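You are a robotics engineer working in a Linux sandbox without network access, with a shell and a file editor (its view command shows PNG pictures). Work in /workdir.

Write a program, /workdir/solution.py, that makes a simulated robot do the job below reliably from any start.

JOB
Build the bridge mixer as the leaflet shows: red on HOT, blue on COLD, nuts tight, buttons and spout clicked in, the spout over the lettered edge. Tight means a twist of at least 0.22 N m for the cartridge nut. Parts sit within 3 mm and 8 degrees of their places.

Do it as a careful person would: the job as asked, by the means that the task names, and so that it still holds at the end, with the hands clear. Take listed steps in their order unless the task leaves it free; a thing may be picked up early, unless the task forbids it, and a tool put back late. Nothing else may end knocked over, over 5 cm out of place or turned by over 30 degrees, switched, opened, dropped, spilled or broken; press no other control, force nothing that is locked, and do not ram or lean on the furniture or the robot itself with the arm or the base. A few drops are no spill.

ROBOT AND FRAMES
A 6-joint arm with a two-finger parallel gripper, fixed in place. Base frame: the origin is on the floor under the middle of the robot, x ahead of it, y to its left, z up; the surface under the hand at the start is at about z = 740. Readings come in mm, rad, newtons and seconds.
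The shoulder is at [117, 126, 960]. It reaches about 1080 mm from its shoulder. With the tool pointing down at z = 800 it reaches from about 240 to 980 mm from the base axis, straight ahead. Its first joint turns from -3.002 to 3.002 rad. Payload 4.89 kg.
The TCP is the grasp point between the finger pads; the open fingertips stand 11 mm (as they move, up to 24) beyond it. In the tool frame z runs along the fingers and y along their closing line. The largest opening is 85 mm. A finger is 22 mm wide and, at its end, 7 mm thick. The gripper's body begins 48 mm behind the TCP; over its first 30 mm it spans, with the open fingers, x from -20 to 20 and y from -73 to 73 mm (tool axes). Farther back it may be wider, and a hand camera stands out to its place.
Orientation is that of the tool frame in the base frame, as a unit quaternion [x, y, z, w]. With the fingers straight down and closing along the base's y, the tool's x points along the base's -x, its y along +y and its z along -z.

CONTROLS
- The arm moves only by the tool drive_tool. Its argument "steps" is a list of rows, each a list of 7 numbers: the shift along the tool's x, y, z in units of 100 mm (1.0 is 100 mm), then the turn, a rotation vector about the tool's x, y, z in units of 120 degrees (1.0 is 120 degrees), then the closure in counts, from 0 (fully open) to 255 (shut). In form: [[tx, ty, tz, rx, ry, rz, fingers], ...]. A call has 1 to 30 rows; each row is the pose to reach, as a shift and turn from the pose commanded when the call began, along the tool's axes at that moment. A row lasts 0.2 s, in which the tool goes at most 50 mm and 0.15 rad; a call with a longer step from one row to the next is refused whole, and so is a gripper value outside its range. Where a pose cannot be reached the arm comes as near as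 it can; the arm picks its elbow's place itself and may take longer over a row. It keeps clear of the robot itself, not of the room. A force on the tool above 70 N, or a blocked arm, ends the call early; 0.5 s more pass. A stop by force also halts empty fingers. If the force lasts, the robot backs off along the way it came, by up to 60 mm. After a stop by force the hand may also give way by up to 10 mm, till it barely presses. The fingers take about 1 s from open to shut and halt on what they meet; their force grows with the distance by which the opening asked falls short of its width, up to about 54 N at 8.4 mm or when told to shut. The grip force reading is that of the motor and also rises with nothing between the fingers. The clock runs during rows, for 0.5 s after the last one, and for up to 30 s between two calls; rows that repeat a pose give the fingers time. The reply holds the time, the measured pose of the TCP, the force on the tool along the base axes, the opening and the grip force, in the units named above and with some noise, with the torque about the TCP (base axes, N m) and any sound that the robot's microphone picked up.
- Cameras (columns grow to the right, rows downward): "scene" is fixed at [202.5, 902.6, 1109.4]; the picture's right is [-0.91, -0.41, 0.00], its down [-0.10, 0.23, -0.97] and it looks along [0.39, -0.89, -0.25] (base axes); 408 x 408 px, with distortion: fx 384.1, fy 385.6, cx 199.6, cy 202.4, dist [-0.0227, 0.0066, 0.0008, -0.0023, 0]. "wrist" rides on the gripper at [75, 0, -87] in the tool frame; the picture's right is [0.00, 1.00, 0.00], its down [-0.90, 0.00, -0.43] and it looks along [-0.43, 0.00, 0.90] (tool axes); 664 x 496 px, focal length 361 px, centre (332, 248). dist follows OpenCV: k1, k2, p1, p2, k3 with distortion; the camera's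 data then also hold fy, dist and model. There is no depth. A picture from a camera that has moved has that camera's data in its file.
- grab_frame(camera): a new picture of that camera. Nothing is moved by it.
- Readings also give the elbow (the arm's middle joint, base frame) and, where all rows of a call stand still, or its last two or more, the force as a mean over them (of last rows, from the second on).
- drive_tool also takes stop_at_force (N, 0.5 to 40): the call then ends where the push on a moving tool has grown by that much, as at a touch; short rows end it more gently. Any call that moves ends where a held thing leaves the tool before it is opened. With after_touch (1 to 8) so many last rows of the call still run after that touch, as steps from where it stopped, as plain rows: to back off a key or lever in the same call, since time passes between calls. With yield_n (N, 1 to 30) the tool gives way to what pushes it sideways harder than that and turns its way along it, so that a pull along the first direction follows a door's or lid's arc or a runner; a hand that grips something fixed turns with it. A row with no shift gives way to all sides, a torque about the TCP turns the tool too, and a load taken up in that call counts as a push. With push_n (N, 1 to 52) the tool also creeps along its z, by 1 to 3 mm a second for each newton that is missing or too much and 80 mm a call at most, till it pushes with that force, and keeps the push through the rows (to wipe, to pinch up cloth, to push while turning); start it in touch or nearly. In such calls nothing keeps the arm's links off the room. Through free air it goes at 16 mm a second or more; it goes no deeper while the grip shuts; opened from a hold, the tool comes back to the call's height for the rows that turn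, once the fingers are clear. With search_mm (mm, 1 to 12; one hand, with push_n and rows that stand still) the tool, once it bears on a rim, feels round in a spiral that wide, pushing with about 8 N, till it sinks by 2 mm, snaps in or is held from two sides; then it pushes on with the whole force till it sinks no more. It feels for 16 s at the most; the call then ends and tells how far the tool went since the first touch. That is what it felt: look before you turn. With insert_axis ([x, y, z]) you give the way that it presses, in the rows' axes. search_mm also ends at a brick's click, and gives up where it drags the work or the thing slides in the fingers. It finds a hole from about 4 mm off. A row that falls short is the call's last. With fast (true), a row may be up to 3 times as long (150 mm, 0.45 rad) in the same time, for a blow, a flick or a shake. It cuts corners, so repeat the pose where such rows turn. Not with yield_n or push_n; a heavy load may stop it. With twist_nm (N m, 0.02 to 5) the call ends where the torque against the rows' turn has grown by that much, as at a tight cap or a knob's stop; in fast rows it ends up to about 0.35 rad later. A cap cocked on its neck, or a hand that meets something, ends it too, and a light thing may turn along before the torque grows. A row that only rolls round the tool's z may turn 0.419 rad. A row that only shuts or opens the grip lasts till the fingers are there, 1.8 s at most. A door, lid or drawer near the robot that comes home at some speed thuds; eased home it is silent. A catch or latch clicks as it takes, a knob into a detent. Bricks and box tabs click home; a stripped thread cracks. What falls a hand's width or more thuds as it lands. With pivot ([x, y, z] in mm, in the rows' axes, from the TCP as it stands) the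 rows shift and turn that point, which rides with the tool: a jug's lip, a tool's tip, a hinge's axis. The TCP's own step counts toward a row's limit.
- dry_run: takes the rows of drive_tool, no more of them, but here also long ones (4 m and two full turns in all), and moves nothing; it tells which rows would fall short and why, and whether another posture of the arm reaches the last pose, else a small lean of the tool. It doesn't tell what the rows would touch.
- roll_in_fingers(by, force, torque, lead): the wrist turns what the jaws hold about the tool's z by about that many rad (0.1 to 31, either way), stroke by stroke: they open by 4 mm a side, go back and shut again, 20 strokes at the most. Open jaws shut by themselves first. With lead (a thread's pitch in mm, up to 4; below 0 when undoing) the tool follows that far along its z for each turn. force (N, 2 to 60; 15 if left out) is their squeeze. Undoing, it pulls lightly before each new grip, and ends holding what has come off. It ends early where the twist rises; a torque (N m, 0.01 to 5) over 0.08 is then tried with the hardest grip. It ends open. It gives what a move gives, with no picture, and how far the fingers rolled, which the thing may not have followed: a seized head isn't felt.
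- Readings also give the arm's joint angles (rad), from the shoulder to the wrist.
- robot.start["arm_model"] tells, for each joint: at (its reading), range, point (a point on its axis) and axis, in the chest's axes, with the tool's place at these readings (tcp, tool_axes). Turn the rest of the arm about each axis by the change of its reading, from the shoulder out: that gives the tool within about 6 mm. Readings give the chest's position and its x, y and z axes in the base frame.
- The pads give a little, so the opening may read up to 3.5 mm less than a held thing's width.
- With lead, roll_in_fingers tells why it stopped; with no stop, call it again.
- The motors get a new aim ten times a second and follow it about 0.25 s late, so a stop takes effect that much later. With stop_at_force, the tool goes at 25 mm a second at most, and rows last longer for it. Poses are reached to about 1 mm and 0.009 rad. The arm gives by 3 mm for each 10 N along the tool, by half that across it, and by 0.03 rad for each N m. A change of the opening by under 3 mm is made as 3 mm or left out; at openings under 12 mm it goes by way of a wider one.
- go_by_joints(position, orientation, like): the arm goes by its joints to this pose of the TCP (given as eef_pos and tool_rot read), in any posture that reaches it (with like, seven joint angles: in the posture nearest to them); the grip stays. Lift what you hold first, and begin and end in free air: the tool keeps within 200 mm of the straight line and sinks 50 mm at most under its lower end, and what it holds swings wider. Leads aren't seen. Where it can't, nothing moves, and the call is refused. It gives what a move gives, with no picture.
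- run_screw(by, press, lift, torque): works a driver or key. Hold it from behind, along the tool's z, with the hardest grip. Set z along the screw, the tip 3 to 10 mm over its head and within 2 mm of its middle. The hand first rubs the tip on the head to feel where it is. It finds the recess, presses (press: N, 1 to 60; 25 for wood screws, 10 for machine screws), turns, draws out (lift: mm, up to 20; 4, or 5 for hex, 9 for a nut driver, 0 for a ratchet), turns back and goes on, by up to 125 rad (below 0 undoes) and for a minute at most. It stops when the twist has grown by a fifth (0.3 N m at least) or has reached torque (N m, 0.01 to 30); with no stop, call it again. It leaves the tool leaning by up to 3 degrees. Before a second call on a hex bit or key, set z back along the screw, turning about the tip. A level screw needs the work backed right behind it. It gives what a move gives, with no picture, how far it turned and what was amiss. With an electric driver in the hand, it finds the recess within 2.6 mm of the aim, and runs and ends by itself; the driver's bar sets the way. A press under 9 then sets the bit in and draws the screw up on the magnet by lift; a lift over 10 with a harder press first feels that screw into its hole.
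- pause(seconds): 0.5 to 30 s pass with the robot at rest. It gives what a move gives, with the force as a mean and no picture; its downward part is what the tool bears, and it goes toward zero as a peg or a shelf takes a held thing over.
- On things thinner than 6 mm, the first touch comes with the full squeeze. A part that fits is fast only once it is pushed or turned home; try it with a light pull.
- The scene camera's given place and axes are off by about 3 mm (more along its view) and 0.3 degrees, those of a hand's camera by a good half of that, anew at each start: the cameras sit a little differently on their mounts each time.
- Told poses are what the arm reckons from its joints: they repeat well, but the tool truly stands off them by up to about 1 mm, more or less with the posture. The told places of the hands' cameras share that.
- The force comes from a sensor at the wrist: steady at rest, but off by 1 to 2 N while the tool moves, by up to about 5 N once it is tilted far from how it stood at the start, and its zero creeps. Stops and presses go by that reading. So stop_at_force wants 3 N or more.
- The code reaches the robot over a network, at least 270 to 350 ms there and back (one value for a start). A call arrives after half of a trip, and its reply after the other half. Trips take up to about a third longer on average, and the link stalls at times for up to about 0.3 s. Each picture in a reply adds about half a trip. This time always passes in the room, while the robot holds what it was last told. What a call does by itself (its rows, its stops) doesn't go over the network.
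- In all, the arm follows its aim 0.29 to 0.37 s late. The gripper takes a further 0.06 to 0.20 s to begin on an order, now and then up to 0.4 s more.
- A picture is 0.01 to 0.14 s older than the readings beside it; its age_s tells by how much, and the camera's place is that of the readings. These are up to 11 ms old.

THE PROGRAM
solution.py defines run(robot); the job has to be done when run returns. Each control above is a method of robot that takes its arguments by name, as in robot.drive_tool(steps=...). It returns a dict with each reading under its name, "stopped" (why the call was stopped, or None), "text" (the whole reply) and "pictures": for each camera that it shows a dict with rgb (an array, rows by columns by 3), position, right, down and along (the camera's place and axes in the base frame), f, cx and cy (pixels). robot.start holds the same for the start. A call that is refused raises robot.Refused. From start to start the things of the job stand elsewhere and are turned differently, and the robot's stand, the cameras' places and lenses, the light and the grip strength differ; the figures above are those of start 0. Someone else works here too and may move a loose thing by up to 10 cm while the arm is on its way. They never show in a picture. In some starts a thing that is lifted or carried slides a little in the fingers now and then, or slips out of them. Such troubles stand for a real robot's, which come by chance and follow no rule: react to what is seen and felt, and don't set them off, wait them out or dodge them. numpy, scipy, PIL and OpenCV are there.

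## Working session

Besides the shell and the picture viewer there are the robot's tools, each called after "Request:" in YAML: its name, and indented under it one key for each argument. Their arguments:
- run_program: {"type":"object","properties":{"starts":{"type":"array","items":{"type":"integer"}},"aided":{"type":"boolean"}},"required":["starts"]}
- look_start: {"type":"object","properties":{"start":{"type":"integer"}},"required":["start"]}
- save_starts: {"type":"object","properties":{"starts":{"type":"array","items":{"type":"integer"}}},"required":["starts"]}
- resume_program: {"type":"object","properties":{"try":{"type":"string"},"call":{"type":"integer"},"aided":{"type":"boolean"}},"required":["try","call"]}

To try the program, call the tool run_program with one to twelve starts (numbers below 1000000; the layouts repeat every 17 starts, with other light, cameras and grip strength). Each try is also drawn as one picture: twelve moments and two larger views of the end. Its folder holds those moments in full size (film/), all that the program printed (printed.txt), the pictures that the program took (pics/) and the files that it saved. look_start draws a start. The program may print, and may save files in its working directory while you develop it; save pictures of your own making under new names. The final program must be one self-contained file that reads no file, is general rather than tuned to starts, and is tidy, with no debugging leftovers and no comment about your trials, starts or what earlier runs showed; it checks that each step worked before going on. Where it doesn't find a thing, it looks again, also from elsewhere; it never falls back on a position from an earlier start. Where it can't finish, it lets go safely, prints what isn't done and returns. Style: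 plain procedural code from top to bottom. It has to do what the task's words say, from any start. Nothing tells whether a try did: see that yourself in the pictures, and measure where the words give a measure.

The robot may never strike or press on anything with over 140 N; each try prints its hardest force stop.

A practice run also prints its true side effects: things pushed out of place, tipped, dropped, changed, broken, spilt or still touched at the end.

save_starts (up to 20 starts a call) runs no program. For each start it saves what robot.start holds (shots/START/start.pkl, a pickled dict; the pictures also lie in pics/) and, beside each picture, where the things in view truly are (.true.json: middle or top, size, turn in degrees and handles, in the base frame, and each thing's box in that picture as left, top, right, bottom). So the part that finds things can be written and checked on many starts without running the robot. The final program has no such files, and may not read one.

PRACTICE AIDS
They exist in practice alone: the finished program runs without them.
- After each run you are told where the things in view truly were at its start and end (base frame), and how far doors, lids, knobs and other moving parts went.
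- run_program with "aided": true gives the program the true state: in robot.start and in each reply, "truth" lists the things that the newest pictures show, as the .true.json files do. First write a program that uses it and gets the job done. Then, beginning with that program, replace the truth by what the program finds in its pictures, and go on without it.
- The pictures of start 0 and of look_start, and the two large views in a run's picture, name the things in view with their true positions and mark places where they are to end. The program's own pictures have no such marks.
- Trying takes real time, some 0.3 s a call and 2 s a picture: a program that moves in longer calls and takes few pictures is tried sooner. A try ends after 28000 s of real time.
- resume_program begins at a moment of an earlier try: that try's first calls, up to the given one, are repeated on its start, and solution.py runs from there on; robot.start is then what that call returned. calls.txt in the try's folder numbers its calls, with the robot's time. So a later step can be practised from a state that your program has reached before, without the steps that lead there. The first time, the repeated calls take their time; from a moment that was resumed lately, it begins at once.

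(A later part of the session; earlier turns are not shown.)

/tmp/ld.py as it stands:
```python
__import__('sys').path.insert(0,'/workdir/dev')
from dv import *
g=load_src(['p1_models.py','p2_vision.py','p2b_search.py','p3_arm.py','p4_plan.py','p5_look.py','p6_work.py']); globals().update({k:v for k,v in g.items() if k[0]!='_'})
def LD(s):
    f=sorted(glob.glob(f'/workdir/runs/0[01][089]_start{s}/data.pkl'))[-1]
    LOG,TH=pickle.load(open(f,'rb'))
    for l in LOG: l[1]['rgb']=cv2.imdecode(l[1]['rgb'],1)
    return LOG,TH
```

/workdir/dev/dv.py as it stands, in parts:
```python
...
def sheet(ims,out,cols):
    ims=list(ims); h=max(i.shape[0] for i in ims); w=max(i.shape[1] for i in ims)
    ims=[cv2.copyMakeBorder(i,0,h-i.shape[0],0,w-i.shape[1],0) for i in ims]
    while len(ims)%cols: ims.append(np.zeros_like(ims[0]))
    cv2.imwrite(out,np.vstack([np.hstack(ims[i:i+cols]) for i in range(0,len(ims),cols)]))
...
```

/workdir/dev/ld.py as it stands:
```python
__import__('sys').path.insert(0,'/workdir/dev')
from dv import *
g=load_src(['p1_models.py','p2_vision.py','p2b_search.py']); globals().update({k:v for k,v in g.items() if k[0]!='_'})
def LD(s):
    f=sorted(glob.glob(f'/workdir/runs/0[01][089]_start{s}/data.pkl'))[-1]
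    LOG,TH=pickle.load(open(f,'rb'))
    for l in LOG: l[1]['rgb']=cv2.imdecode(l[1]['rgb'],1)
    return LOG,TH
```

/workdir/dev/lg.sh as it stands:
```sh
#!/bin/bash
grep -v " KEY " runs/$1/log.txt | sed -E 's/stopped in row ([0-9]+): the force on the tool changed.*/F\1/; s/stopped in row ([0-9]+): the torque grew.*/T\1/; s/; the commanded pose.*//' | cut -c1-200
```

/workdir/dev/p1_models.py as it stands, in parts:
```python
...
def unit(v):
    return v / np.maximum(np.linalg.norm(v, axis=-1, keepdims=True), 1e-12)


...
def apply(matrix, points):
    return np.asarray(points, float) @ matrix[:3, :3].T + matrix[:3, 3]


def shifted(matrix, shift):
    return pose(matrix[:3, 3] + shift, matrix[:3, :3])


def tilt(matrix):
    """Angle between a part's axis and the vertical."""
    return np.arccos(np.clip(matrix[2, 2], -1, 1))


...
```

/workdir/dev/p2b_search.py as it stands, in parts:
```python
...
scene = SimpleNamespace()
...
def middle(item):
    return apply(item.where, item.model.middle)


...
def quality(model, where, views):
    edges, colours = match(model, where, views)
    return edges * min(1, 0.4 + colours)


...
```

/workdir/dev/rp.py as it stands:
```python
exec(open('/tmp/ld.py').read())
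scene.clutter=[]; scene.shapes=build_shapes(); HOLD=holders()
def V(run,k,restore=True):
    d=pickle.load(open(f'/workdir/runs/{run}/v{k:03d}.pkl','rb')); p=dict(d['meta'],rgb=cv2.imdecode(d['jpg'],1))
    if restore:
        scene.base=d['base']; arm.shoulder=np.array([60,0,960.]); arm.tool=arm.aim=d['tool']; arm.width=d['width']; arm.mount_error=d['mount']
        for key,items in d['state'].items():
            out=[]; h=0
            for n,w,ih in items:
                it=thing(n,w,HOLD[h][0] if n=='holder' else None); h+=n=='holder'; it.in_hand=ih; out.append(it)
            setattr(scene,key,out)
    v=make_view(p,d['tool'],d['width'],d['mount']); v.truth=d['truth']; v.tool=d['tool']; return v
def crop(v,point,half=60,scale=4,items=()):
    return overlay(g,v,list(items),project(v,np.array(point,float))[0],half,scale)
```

```bash
cd /workdir && bash dev/lg.sh 015_start12 | grep -v -E "base shift|stroke|above" | awk '/done handle/{f=1} f' | head -50| cut -c1-170; echo; bash dev/lg.sh 015_start10 | grep -v -E "base shift|stroke|above" | awk '/done shroud/{f++} f>1' | cut -c1-190
```

```text
 513 p66 ===== done handle
 520 p68 inspect handle 0.44 0.44 0.44 moved (-0.1 -0.7 -0.2) ERR(0.0 -0.1 -0.6) tilt 31/31 yaw-3
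 520 p68 grasp PARK w36 p59 l36 o16 (942.0 -212.1 757.4)
 527 p69 near handle 0.35 0.43 moved (0.2 -0.0 -0.2) ERR(0.2 -0.2 -0.9) tilt 30/31 yaw-3
 530 p69 in (0.2 -0.6 -0.1) None
 532 p69 width 24.10 36
 536 p69 TROUBLE the grasp missed
 543 p71 inspect handle 0.43 0.43 0.43 moved (-0.3 -0.9 -0.3) ERR(-0.1 -0.1 -0.1) tilt 30/30 yaw-3
 543 p71 grasp PARK w36 p59 l34 o16 (941.9 -213.1 756.9)
 550 p72 near handle 0.41 0.42 moved (0.1 -0.1 -0.1) ERR(-0.0 -0.1 -0.2) tilt 30/30 yaw-4
 553 p72 in (-0.3 -0.1 -0.9) None
 555 p72 width 24.10 36
 558 p72 TROUBLE the grasp missed
 565 p74 inspect handle 0.43 0.42 0.43 moved (-0.1 -1.3 -1.0) ERR(-0.1 -0.4 -1.2) tilt 29/29 yaw-5
 565 p74 grasp PARK w36 p59 l35 o16 (941.9 -214.4 755.8)
 572 p75 near handle 0.47 0.42 moved (0.1 -0.1 -0.1) ERR(0.0 -0.5 -1.3) tilt 29/29 yaw-5
 575 p75 in (-0.0 0.1 -0.4) None
 577 p75 width 24.10 36
 580 p75 TROUBLE the grasp missed
 588 p77 inspect handle 0.42 0.42 0.42 moved (0.1 -0.8 -0.1) ERR(0.2 -0.3 -1.4) tilt 27/28 yaw-5
 588 p77 grasp PARK w36 p59 l35 o16 (942.2 -215.3 755.6)
 594 p78 near handle 0.41 0.40 moved (0.2 -0.1 -0.2) ERR(0.4 -0.4 -1.6) tilt 28/28 yaw-5
 598 p78 in (0.1 0.2 0.4) None
 600 p78 width 24.10 36
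 603 p78 TROUBLE the grasp missed
 611 p80 inspect handle 0.43 0.45 0.45 moved (-0.8 -0.3 0.2) ERR(-0.4 0.3 -0.4) tilt 28/28 yaw-4
 611 p80 grasp PARK w36 p59 l34 o16 (941.6 -215.7 755.6)
 617 p81 near handle 0.39 0.44 moved (0.2 -0.0 -0.3) ERR(-0.2 0.3 -0.7) tilt 28/28 yaw-4
 621 p81 in (0.3 -0.4 -0.3) None
 622 p81 width 24.10 36
 626 p81 TROUBLE the grasp missed
 633 p83 inspect handle 0.45 0.45 0.45 moved (-0.5 -0.5 -0.1) ERR(0.3 -0.2 -0.9) tilt 27/28 yaw-4
 633 p83 grasp PARK w36 p59 l34 o16 (941.3 -216.2 755.1)
 640 p84 near handle 0.47 0.46 moved (0.0 -0.1 -0.1) ERR(0.3 -0.3 -0.9) tilt 27/28 yaw-5
 643 p84 in (0.4 0.4 -0.8) None
 645 p84 width 23.70 36
 649 p84 TROUBLE the grasp missed
 656 p86 inspect handle 0.44 0.44 0.44 moved (0.0 0.1 0.2) ERR(-0.7 -0.2 -0.7) tilt 27/28 yaw-5
 656 p86 grasp PARK w36 p59 l34 o16 (941.3 -216.2 755.3)
 663 p87 near handle 0.38 0.43 moved (0.2 -0.2 -0.3) ERR(-0.5 -0.4 -0.9) tilt 27/28 yaw-5
 666 p87 in (0.7 -0.1 -0.2) None
 668 p87 width 24.10 36
 672 p87 TROUBLE the grasp missed
 679 p89 inspect handle 0.45 0.46 0.46 moved (-0.2 -0.4 0.0) ERR(0.3 0.2 -0.9) tilt 27/27 yaw-5
 679 p89 grasp PARK w36 p59 l34 o16 (941.3 -216.8 755.1)
 686 p90 near handle 0.44 0.45 moved (0.0 -0.1 -0.1) ERR(0.3 0.1 -1.0) tilt 27/27 yaw-5
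 689 p90 in (-0.4 -0.3 -0.1) None
 691 p90 width 23.70 36
 694 p90 TROUBLE the grasp missed
 702 p92 inspect handle 0.45 0.45 0.45 moved (0.3 -0.4 -0.4) ERR(-0.4 -0.3 -1.3) tilt 26/27 yaw-4

 441 p53 ===== done shroud
 449 p55 inspect handle 0.53 0.53 0.53 moved (-1.2 -0.5 1.1) ERR(-0.8 0.4 -0.3) tilt 0/0 yaw+0
 449 p55 grasp direct w36 p0 l0 o16 (723.2 345.4 760.7)
 454 p56 near handle 0.54 0.49 moved (0.1 -0.2 -0.0) ERR(-0.7 0.2 -0.3) tilt 0/0 yaw+0
 458 p56 in (0.4 -0.1 0.3) None
 460 p56 width 0.00 36
 476 p60 stock missing [] real 1014
 476 p60 TROUBLE the grasp missed
 491 p62 inspect handle 0.60 0.59 0.60 moved (-0.4 -0.4 0.3) ERR(-0.9 0.0 -0.3) tilt 0/0 yaw+0
 491 p62 grasp direct w36 p0 l0 o16 (653.1 351.0 760.7)
 496 p63 near handle 0.53 0.55 moved (0.1 -0.1 0.0) ERR(-0.9 -0.1 -0.3) tilt 0/0 yaw+0
 500 p63 in (-0.1 0.8 -0.1) None
 501 p63 width 35.50 36
 508 p64 hold w35.5 q0.23 ERR(0.0 0.4 0.2) tilt 0/0 yaw+0 firm (0.4 0.0 0.3)(0.0 -0.2 0.1) q0.52 slid (0.6 0.0 0.2)(0.0 -0.2 0.2) q0.54 
 514 p64 lowered -0.22 (0.3 -0.1) (0.2 0.1 1.0) F1
 517 p65 sits handle 0.59 (-0.6 0.2 -0.2) 0.27 0.44 moved (0.1 -0.0 0.0) ERR(-0.7 0.7 -0.5) tilt 0/0 yaw+0
 517 p65 ===== done handle
 525 p67 inspect handle 0.61 0.60 0.61 moved (-0.4 0.1 0.5) ERR(-0.5 0.6 -0.3) tilt 0/0 yaw+0
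 525 p67 grasp direct w36 p0 l0 o16 (812.5 -197.4 760.7)
 530 p68 near handle 0.53 0.56 moved (-0.1 -0.2 -0.0) ERR(-0.5 0.4 -0.4) tilt 0/0 yaw+0
 534 p68 in (-0.2 0.6 0.1) None
 535 p68 width 36.00 36
 542 p69 hold w36.0 q0.22 ERR(0.4 0.3 -0.2) tilt 0/0 yaw+0 firm (0.5 0.0 0.3)(0.0 -0.2 0.1) q0.58 slid (0.5 0.0 0.3)(0.0 -0.3 0.2) q0.59 
 549 p69 lowered -0.41 (0.3 -0.2) (0.0 -0.2 0.9) F1
 551 p70 sits handle 0.49 (-0.4 -0.2 -0.0) 0.15 0.55 moved (-0.4 0.3 0.4) ERR(-0.0 0.4 -0.3) tilt 0/0 yaw+0
 551 p70 ===== done handle
 558 p72 inspect red button 0.65 0.66 0.66 moved (-0.5 -0.1 0.7) ERR(-0.5 0.7 0.1) tilt 0/0
 558 p72 grasp direct w21 p0 l0 o16 (800.5 30.7 758.1)
 564 p73 near red button 0.72 0.66 moved (-0.0 -0.0 -0.0) ERR(-0.5 0.6 0.1) tilt 0/0
 567 p73 in (-0.1 -0.1 0.1) None
 569 p73 width 20.70 21.00
 575 p74 hold w20.7 q0.43 ERR(-0.6 0.6 -0.5) tilt 0/0 firm (-0.2 -0.0 -0.1)(0.0 0.1 0.0) q0.56 slid (-1.4 -0.0 1.5)(0.0 -0.6 0.0) q0.68 
 580 p74 lowered 1.05 (0.3 0.2) (-0.6 0.1 1.8) F1
 591 p74 TEXT ['heard: snap']
 591 p74 pressed (-0.5 0.0 -0.7) (-5.7 -0.4 25.2) True
 593 p75 sits red button 0.62 (0.1 -0.2 -2.0) 0.03 0.00 moved (1.1 -0.0 -2.0) ERR(-0.0 0.4 -2.3) tilt 0/0
 593 p75 ===== done red button
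 600 p77 inspect blue button 0.73 0.74 0.74 moved (-0.6 -0.2 0.0) ERR(-0.6 0.5 -0.4) tilt 0/0
 600 p77 grasp direct w21 p0 l0 o16 (800.4 308.5 757.6)
 606 p78 near blue button 0.76 0.70 moved (-0.0 -0.1 0.5) ERR(-0.6 0.4 0.1) tilt 0/0
 609 p78 in (0.4 0.8 -0.4) None
 611 p78 width 20.70 21.00
 618 p78 TEXT ['heard: thud']
 618 p78 TESTDROP (800.4 308.4 758.1) (713.1 119.8 898.2) 120.01
 633 p83 stock missing [] real 1227
 633 p83 TROUBLE test drop
 640 p85 inspect blue button 0.55 0.56 0.56 moved (-0.6 -0.0 -0.0) ERR(-0.2 0.9 0.1) tilt 0/0
 640 p85 grasp direct w21 p15 l14 o16 (732.8 165.9 758.1)
 645 p86 near blue button 0.73 0.55 moved (0.1 -0.0 0.0) ERR(-0.1 0.9 0.1) tilt 0/0
 648 p86 in (0.5 0.4 -0.2) None
 650 p86 width 20.70 21.00
 656 p87 hold w20.7 q0.41 ERR(-0.6 0.9 0.1) tilt 0/0 firm (0.2 0.0 0.2)(0.0 0.1 0.0) q0.53 slid (0.1 0.0 0.5)(0.0 1.2 0.0) q0.59 
 661 p87 lowered 1.18 (0.3 -0.0) (-0.1 -0.6 1.8) F1
 673 p87 pressed (0.7 0.2 0.5) (-1.1 1.0 24.5) False
 676 p87 TEXT ['heard: snap']
 676 p87 pressed (0.4 0.0 -0.9) (-6.2 1.6 49.5) True
 677 p88 sits blue button 0.62 (0.1 0.1 0.0) 0.04 0.00 moved (0.7 0.4 0.0) ERR(-0.5 0.6 -0.3) tilt 0/0
 677 p88 ===== done blue button
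 685 p90 inspect limiter 0.56 0.56 0.56 moved (-0.1 0.3 -0.5) ERR(-0.8 0.7 -0.2) tilt 87/90
 685 p90 grasp PARK w18 p97 l9 o16 (887.2 -159.3 747.8)
 691 p91 near limiter 0.65 0.53 moved (0.1 -0.2 -0.4) ERR(-0.7 0.5 -0.6) tilt 88/90
 694 p91 in (-0.0 0.2 -0.2) None
 696 p91 width 16.30 18
 704 p92 hold w16.3 q0.51 ERR(0.2 0.8 -0.9) tilt 87/89 firm (-0.2 0.0 -0.0)(0.0 0.0 0.0) q0.59 slid (-0.7 -0.0 0.8)(0.0 0.2 -0.1) q0.67 
 708 p92 set down (-0.3 0.0 -1.5) F2
 718 p94 inspect limiter 0.62 0.60 0.62 moved (-0.3 -0.1 -0.4) ERR(0.4 0.3 -0.9) tilt 89/90
 718 p94 grasp PARK w18 p59 l29 o16 (698.4 -154.7 759.1)
 724 p95 near limiter 0.64 0.57 moved (0.0 0.0 0.3) ERR(0.4 0.4 -0.5) tilt 89/90
 727 p95 in (0.2 -0.3 -0.2) None
 729 p95 width 16.80 18
 736 p96 hold w16.8 q0.74 ERR(-1.0 -0.1 0.3) tilt 0/1 firm (-0.1 -0.0 -0.0)(-0.0 0.0 -0.0) q0.77 slid (-0.3 0.0 0.2)(-0.0 -0.2 -0.1) q0.78 
 740 p96 set down (0.6 -0.5 0.2) F2
 751 p98 inspect limiter 0.71 0.72 0.72 moved (-0.2 1.1 -0.2) ERR(0.0 0.8 0.0) tilt 0/0
 751 p98 grasp direct w18 p0 l0 o16 (459.0 -233.2 748.0)
 765 p99 near limiter 0.66 0.68 moved (-0.0 -0.0 -0.0) ERR(0.0 0.8 -0.0) tilt 0/0
 769 p99 in (0.9 0.2 0.0) None
 770 p99 width 17.70 18
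 778 p99 TEXT ['heard: thud']
 778 p99 TESTDROP (459.0 -233.2 748.0) (572.3 -56.9 876.4) 91.73
 792 p104 stock missing [] real 1430
 792 p104 TROUBLE test drop
 800 p106 inspect limiter 0.69 0.68 0.69 moved (0.1 0.2 0.4) ERR(-0.6 1.1 0.0) tilt 0/0
 800 p106 grasp direct w18 p0 l0 o16 (498.4 -187.9 748.0)
 814 p107 near limiter 0.71 0.70 moved (0.0 -0.0 -0.0) ERR(-0.6 1.1 0.0) tilt 0/0
 817 p107 in (0.1 0.6 -0.1) None
 819 p107 width 17.70 18
 826 p108 hold w17.7 q0.57 ERR(-1.1 0.2 -0.6) tilt 0/0 firm (-0.1 0.0 -0.0)(0.0 -0.1 0.0) q0.60 slid (-0.2 0.0 0.2)(0.0 1.9 -0.0) q0.60 
 831 p108 lowered -0.28 (-0.1 0.2) (0.5 -0.1 0.5) None
 837 p109 green (5.5 19.4 20.7) (-0.3 0.3 1.9)
 837 p109 ===== done limiter
 844 p111 inspect ring 0.53 0.52 0.53 moved (-0.3 0.2 -0.3) ERR(-1.0 0.8 -1.3) tilt 33/31
 844 p111 grasp direct w35 p15 l18 o16 (786.0 433.8 754.7)
 850 p112 near ring 0.43 0.50 moved (-0.0 -0.0 -0.3) ERR(-1.0 0.8 -1.5) tilt 33/31
 853 p112 in (0.0 0.6 0.2) None
 855 p112 width 36.00 35.60
 863 p112 TEXT ['heard: thud']
 863 p112 TESTDROP (786.0 433.8 754.5) (730.0 281.5 904.4) 114.54
 877 p117 stock missing [] real 1526
 877 p117 TROUBLE test drop
 889 p119 inspect ring 0.61 0.61 0.61 moved (-0.5 -0.1 -0.0) ERR(-0.7 0.2 -1.4) tilt 0/0
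 889 p119 grasp direct w35 p0 l0 o16 (750.3 341.2 758.6)
 896 p120 near ring 0.58 0.55 moved (-0.2 -0.0 1.1) ERR(-1.0 0.2 -0.4) tilt 0/0
 899 p120 in (0.3 -0.2 -0.2) None
 902 p120 width 34.90 35.60
 909 p121 hold w34.9 q0.52 ERR(-0.8 -0.0 -0.0) tilt 0/0 firm (0.1 -0.0 -0.0)(-0.0 -0.3 -0.0) q0.56 slid (0.0 -0.0 -0.0)(-0.0 -0.5 -0.0) q0.56 
 915 p121 lowered 0.34 (0.2 -0.0) (-0.1 0.1 0.9) F1
 918 p122 sits ring 0.69 (-0.3 0.2 -0.1) 0.22 0.00 moved (0.1 0.5 -0.5) ERR(-0.7 -0.2 -0.4) tilt 0/0
 918 p122 ===== done ring
 925 p124 inspect lift rod 0.38 0.37 0.38 moved (0.7 0.1 -0.3) ERR(-0.2 0.1 0.2) tilt 0/0
 925 p124 grasp direct w13 p0 l0 o16 (834.8 -114.9 793.2)
 931 p125 near lift rod 0.39 0.39 moved (-0.1 0.1 0.0) ERR(-0.3 0.2 0.2) tilt 0/0
 934 p125 in (0.4 -0.1 0.2) None
 936 p125 width 13.90 13.80
 945 p125 TEXT ['heard: thud']
 945 p125 TESTDROP (834.7 -114.8 793.2) (712.9 57.1 932.1) 87.68
 960 p130 stock missing [] real 1628
 960 p130 TROUBLE test drop
 975 p132 inspect lift rod 0.37 0.37 0.37 moved (-0.5 0.4 5.6) ERR(0.5 -0.5 0.1) tilt 86/87
 975 p132 grasp PARK w13 p82 l4 o16 (818.5 -39.5 757.1)
 980 p133 near lift rod 0.40 0.37 moved (-0.4 0.9 -0.0) ERR(0.1 0.4 0.1) tilt 86/87
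 984 p133 in (0.7 0.5 -0.5) None
 985 p133 width 13.60 13.80
 997 p134 hold w13.6 q0.29 ERR(0.6 0.6 0.1) tilt 86/86 firm (0.2 0.0 0.1)(0.0 0.2 -0.2) q0.36 slid (-0.3 0.0 0.8)(-0.0 0.7 -0.2) q0.39 
1000 p134 set down (0.8 0.9 0.1) F2
1010 p136 inspect lift rod 0.34 0.30 0.34 moved (-2.6 -1.8 0.1) ERR(-2.1 -1.7 0.1) tilt 86/87
1010 p136 grasp direct w13 p59 l26 o16 (418.9 405.3 745.1)
1016 p137 near lift rod 0.22 0.16 moved (-1.3 4.6 0.0) ERR(-3.5 2.9 0.1) tilt 86/87
1016 p137 grasp direct w13 p59 l26 o16 (417.5 409.9 745.1)
1019 p138 near lift rod 0.26 0.21 moved (-1.0 0.9 0.0) ERR(-4.5 3.8 0.1) tilt 86/87
1023 p138 in (-0.5 0.7 0.4) None
1025 p138 width 0.00 13.80
1042 p142 stock missing [] real 1710
1042 p142 TROUBLE the grasp missed
1055 p144 inspect lift rod 0.06 0.25 0.25 moved (34.9 -19.7 -18.8) ERR(-144.0 -28.9 -8.3) tilt 88/87
1055 p144 TROUBLE it cannot be grasped where it is
1065 p146 inspect lift rod 0.18 0.18 0.18 moved (1.3 14.3 14.2) ERR(-142.7 -14.7 5.9) tilt 89/87
1079 p150 stock missing [] real 1751
1093 p152 inspect lift rod 0.36 0.35 0.36 moved (2.5 -7.5 6.8) ERR(-2.7 -0.7 0.1) tilt 86/87
1093 p152 grasp direct w13 p59 l26 o16 (423.3 402.3 745.1)
1099 p153 near lift rod 0.17 0.19 moved (0.1 4.3 0.0) ERR(-2.6 3.6 0.1) tilt 86/87
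1099 p153 grasp direct w13 p59 l26 o16 (423.4 406.6 745.1)
1102 p154 near lift rod 0.23 0.22 moved (-1.5 0.4 0.0) ERR(-4.1 4.0 0.1) tilt 86/87
1106 p154 in (0.2 -0.2 -0.7) None
1108 p154 width 13.60 13.80
1118 p155 hold w13.6 q0.14 ERR(1.0 1.0 4.9) tilt 0/2 firm (-0.2 0.0 -0.1)(0.0 0.4 0.3) q0.20 slid (-3.1 0.0 2.0)(0.0 0.5 0.2) q0.41 SLID
1124 p155 lowered 1.59 (0.7 0.1) (0.9 -1.6 1.3) F1
1127 p156 sits lift rod 0.49 (-0.1 -0.3 0.1) 0.41 0.00 moved (-0.6 -0.4 -1.5) ERR(-0.6 0.4 0.0) tilt 0/0
1127 p156 ===== done lift rod
1135 p158 inspect spout 0.53 0.53 0.53 moved (0.2 -0.2 -0.2) ERR(-1.0 1.9 -1.7) tilt 86/87
1135 p158 grasp direct w17 p52 l34 o16 (670.0 456.9 758.3)
1145 p159 near spout 0.62 0.52 moved (0.0 0.0 0.5) ERR(-1.0 1.9 -1.2) tilt 88/87
1148 p159 in (-0.2 -0.2 0.4) None
1150 p159 width 18.00 17.70
1159 p159 TESTDROP (670.0 456.9 758.8) (645.5 302.2 918.3) 91.10
1174 p164 stock missing ['spout'] real 1863
1174 p164 TROUBLE test drop
1263 p188 stock missing [] real 1997
1301 p190 inspect spout 0.53 0.53 0.53 moved (-0.0 0.4 0.7) ERR(-0.7 1.7 -1.1) tilt 88/89
1301 p190 grasp direct w17 p52 l36 o16 (534.3 367.7 758.9)
1312 p191 near spout 0.60 0.49 moved (-0.0 -0.0 0.8) ERR(-0.7 1.7 -0.3) tilt 89/89
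1315 p191 in (0.2 0.2 0.4) None
1317 p191 width 18.00 17.70
1330 p192 hold w18.0 q0.38 ERR(0.3 0.7 -2.0) tilt 0/0 firm (0.4 -0.1 -0.5)(0.1 0.2 -0.1) q0.55 slid (0.6 0.1 -0.8)(0.3 0.3 0.2) q0.57 
1338 p192 lowered 1.56 (0.2 0.3) (1.7 1.0 2.8) F1
1340 p192 pushed 1.58 (1.8 0.9 2.9) False None
1356 p192 pressed (0.2 -0.5 -0.6) (-1.2 -1.1 23.4) False
1358 p192 TEXT ['heard: snap']
1358 p192 pressed (0.4 -0.4 -1.9) (-6.2 -1.5 49.2) True
1360 p192 STOP stopped in row 3: the held thing left the tool
1360 p193 sits spout 0.42 (-0.4 0.3 -2.1) 0.27 0.05 moved (0.1 0.5 -2.1) ERR(0.1 0.7 -3.9) tilt 0/0
1360 p193 ===== done spout
1365 p193 end real 2122
```

```bash
cd /workdir && export OMP_NUM_THREADS=1 OPENBLAS_NUM_THREADS=1 && grep -n "flats\|missed" dev/p*.py | cut -c1-170; cat /tmp/f1.py; python3 - <<'E'
exec(open('dev/rp.py').read())
import re
ims=[]
for run,name in (('015_start8','blue button'),('015_start11','blue button')):
    ks=sorted(int(f[-7:-4]) for f in glob.glob(f'runs/{run}/v*.pkl'))[-2:]
    for k in ks:
        v=V(run,k); it=[i for i in scene.loose if i.name==name][0]; ims.append(crop(v,middle(it),120,1.5,[(it.model,it.where)]))
    print(run,ks,apply(np.linalg.inv(scene.base),middle(it)).round(1),np.degrees(tilt(it.where)),it.where[:3,2].round(2))
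for k in (135,136,137,138,151,152,153,154):
    v=V('015_start10',k); it=[i for i in scene.loose if i.name=='lift rod'][0]; ims.append(crop(v,middle(it),120,1.5))
sheet(ims,'/tmp/a.png',4)
E
```

```text
dev/p4_plan.py:94:def hold(width, tips, end, flats=None, frame=pose()):
dev/p4_plan.py:97:    It has a width, heights for the fingertips, a height at which it ends and, if it is not round, the turn of its flats.
dev/p4_plan.py:99:    return SimpleNamespace(width=width, tips=tips, end=end, flats=flats, frame=frame)
dev/p4_plan.py:120:CARTRIDGE = part(hold(8, (49,), 63.6, flats=0), hold(14.6, (31,), 45.5), top=NECK, seat=48, turns=4, push=20)
dev/p4_plan.py:127:    "handle": part(hold(36, (3, 5.5), 9.5, flats=np.pi / 4), hold(58, (3, 5.5), 9.5, flats=0),
dev/p4_plan.py:150:        ways = level + np.arange(24) * np.pi / 12 if stretch.flats is None else stretch.flats + np.arange(4) * np.pi / 2
dev/p6_work.py:41:        raise RuntimeError("the grasp missed")
exec(open('/tmp/ld.py').read())
CAL=pickle.load(open('/tmp/cal.pkl','rb'))
def VS(s,tags):
    L,TH=LD(s); return [make_view(l[1],l[2],l[3],CAL[s][1]) for l in L if l[0].startswith(tags)],TH
def sees(v,p,m=25):
    px=project(v,np.array(p,float))[0]; return all(lookup(v.free,px+d) for d in ([0,0],[m,0],[-m,0],[0,m],[0,-m]))
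scene.shapes=build_shapes()
def SETUP(s,TH):
    scene.clutter=[]; scene.base=CAL[s][0]; scene.loose=[]; scene.held=[]; scene.fitted=[]
    t=[t for t in TH if 'leaf' in t['name']][0]
    R=turn(Z,np.radians(t['yaw']+90)); T=pose(np.array(t['centre'])*[1,1,0]+[0,0,740]-R@[94,0,0],R)
    scene.fixed=[thing('base',scene.base),thing('leaflet',T)]+[thing('holder',scene.base@w,m) for m,w in holders()]
015_start8 [91, 92] [ 66.  -86.7   9.1] 90.03641116164964 [-0.72  0.69 -0.  ]
015_start11 [95, 96] [ 32.9 -44.6  28.1] 7.091976543484069e-06 [ 0. -0.  1.]
```

View /tmp/a.png

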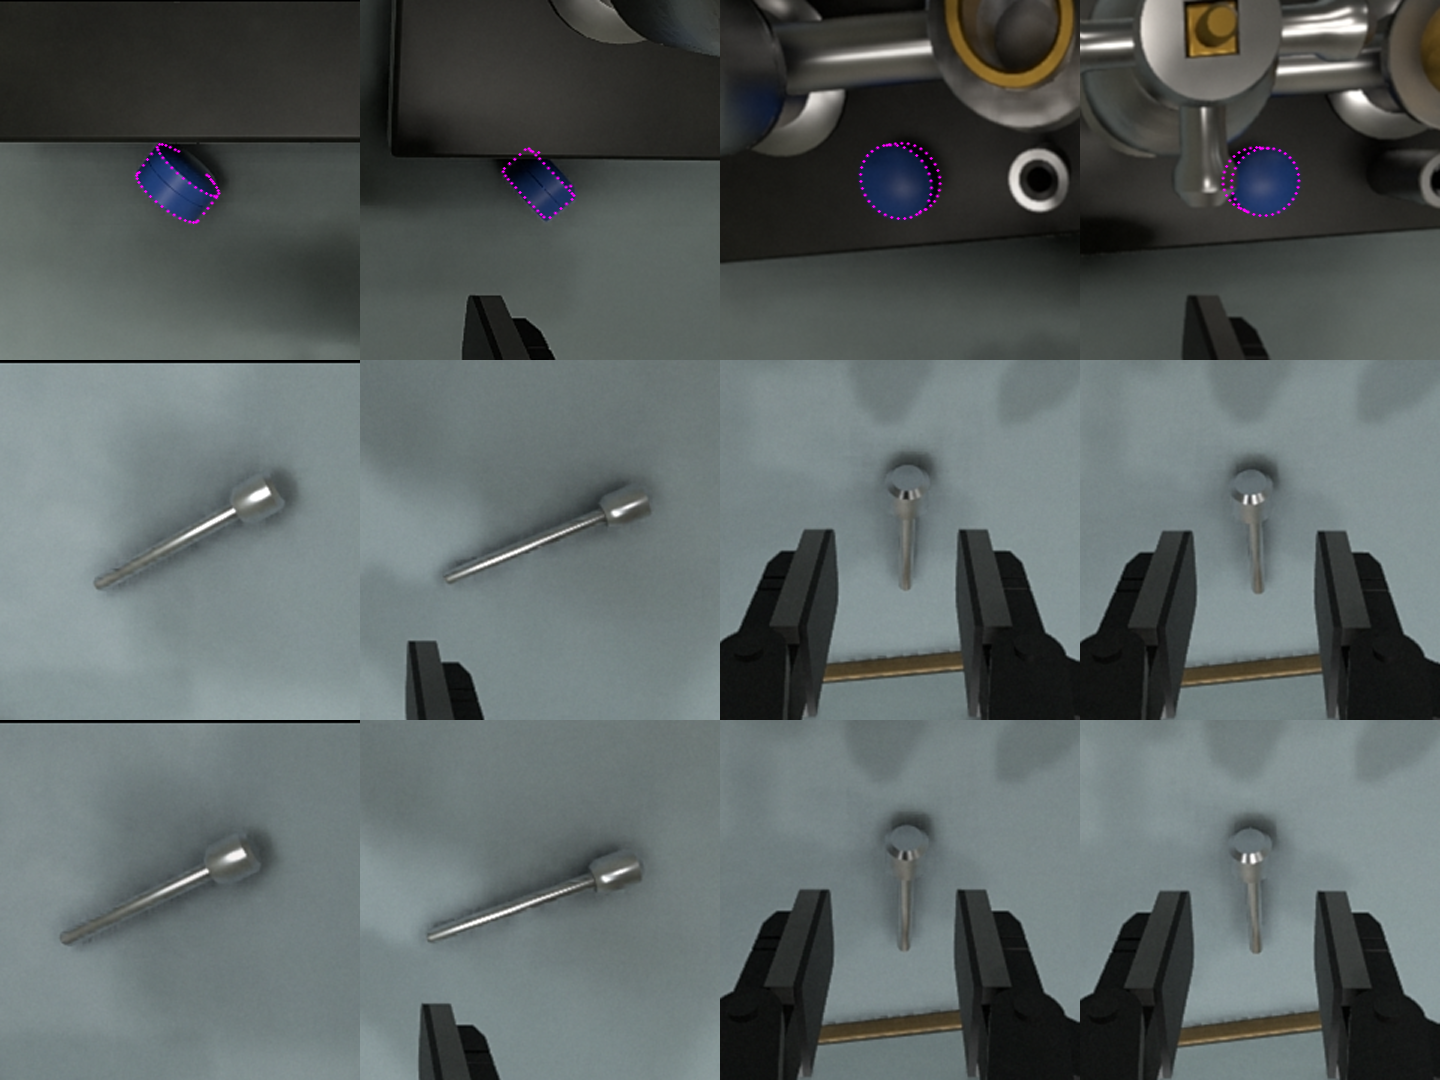

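```bash
cd /workdir && export OMP_NUM_THREADS=1 OPENBLAS_NUM_THREADS=1 && python3 - <<'E'
exec(open('dev/rp.py').read())
np.set_printoptions(linewidth=200,precision=2,suppress=True)
ims=[]
for ks in ((131,132,133),(135,136,137),(151,152,153)):
    vs=[V('015_start10',k) for k in ks]; it=[i for i in scene.loose if i.name=='lift rod'][0]; m=it.model
    t=[t for t in vs[-1].truth if t['name']=='lift rod'][0]
    w=shifted(it.where,(np.array(t['centre'])-middle(it))*[1,1,0]); ax=unit(w[:3,2]*[1,1,0]); side=np.cross(Z,ax)
    print(ks,t['centre'],'est along',(middle(it)-t['centre'])@ax)
    for v in vs:
        print(np.array([max(quality(m,shifted(w,d*ax+e*side),[v]) for e in (-1,-.5,0,.5,1)) for d in range(-8,9)]))
        ims.append(crop(v,middle(it),90,2.5,[(m,w)]))
sheet(ims,'/tmp/a.png',3)
E
```

```text
(131, 132, 133) [818.0, -39.0, 757.0] est along 0.6181249535188091
[0.11 0.11 0.12 0.12 0.13 0.16 0.24 0.24 0.27 0.28 0.19 0.15 0.16 0.19 0.2  0.22 0.2 ]
[0.15 0.17 0.16 0.17 0.19 0.21 0.23 0.26 0.3  0.25 0.23 0.24 0.24 0.2  0.21 0.21 0.25]
[0.16 0.16 0.16 0.16 0.18 0.19 0.29 0.29 0.36 0.3  0.2  0.23 0.23 0.25 0.23 0.19 0.19]
(135, 136, 137) [421.0, 407.0, 745.0] est along 1.6456429475402514
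[0.12 0.12 0.12 0.14 0.17 0.17 0.22 0.18 0.23 0.32 0.21 0.27 0.22 0.2  0.24 0.25 0.21]
[0.2  0.21 0.21 0.18 0.21 0.26 0.33 0.35 0.34 0.27 0.3  0.3  0.31 0.29 0.25 0.25 0.22]
[0.14 0.15 0.14 0.17 0.15 0.14 0.16 0.21 0.32 0.31 0.25 0.25 0.23 0.22 0.26 0.28 0.22]
(151, 152, 153) [426.0, 403.0, 745.0] est along 2.317139712212966
[0.14 0.13 0.15 0.16 0.16 0.18 0.17 0.24 0.17 0.33 0.28 0.23 0.36 0.22 0.25 0.24 0.25]
[0.2  0.19 0.2  0.2  0.21 0.2  0.25 0.28 0.34 0.37 0.32 0.29 0.28 0.3  0.28 0.25 0.21]
[0.17 0.14 0.15 0.15 0.16 0.19 0.19 0.19 0.2  0.26 0.24 0.26 0.27 0.26 0.23 0.23 0.24]
```

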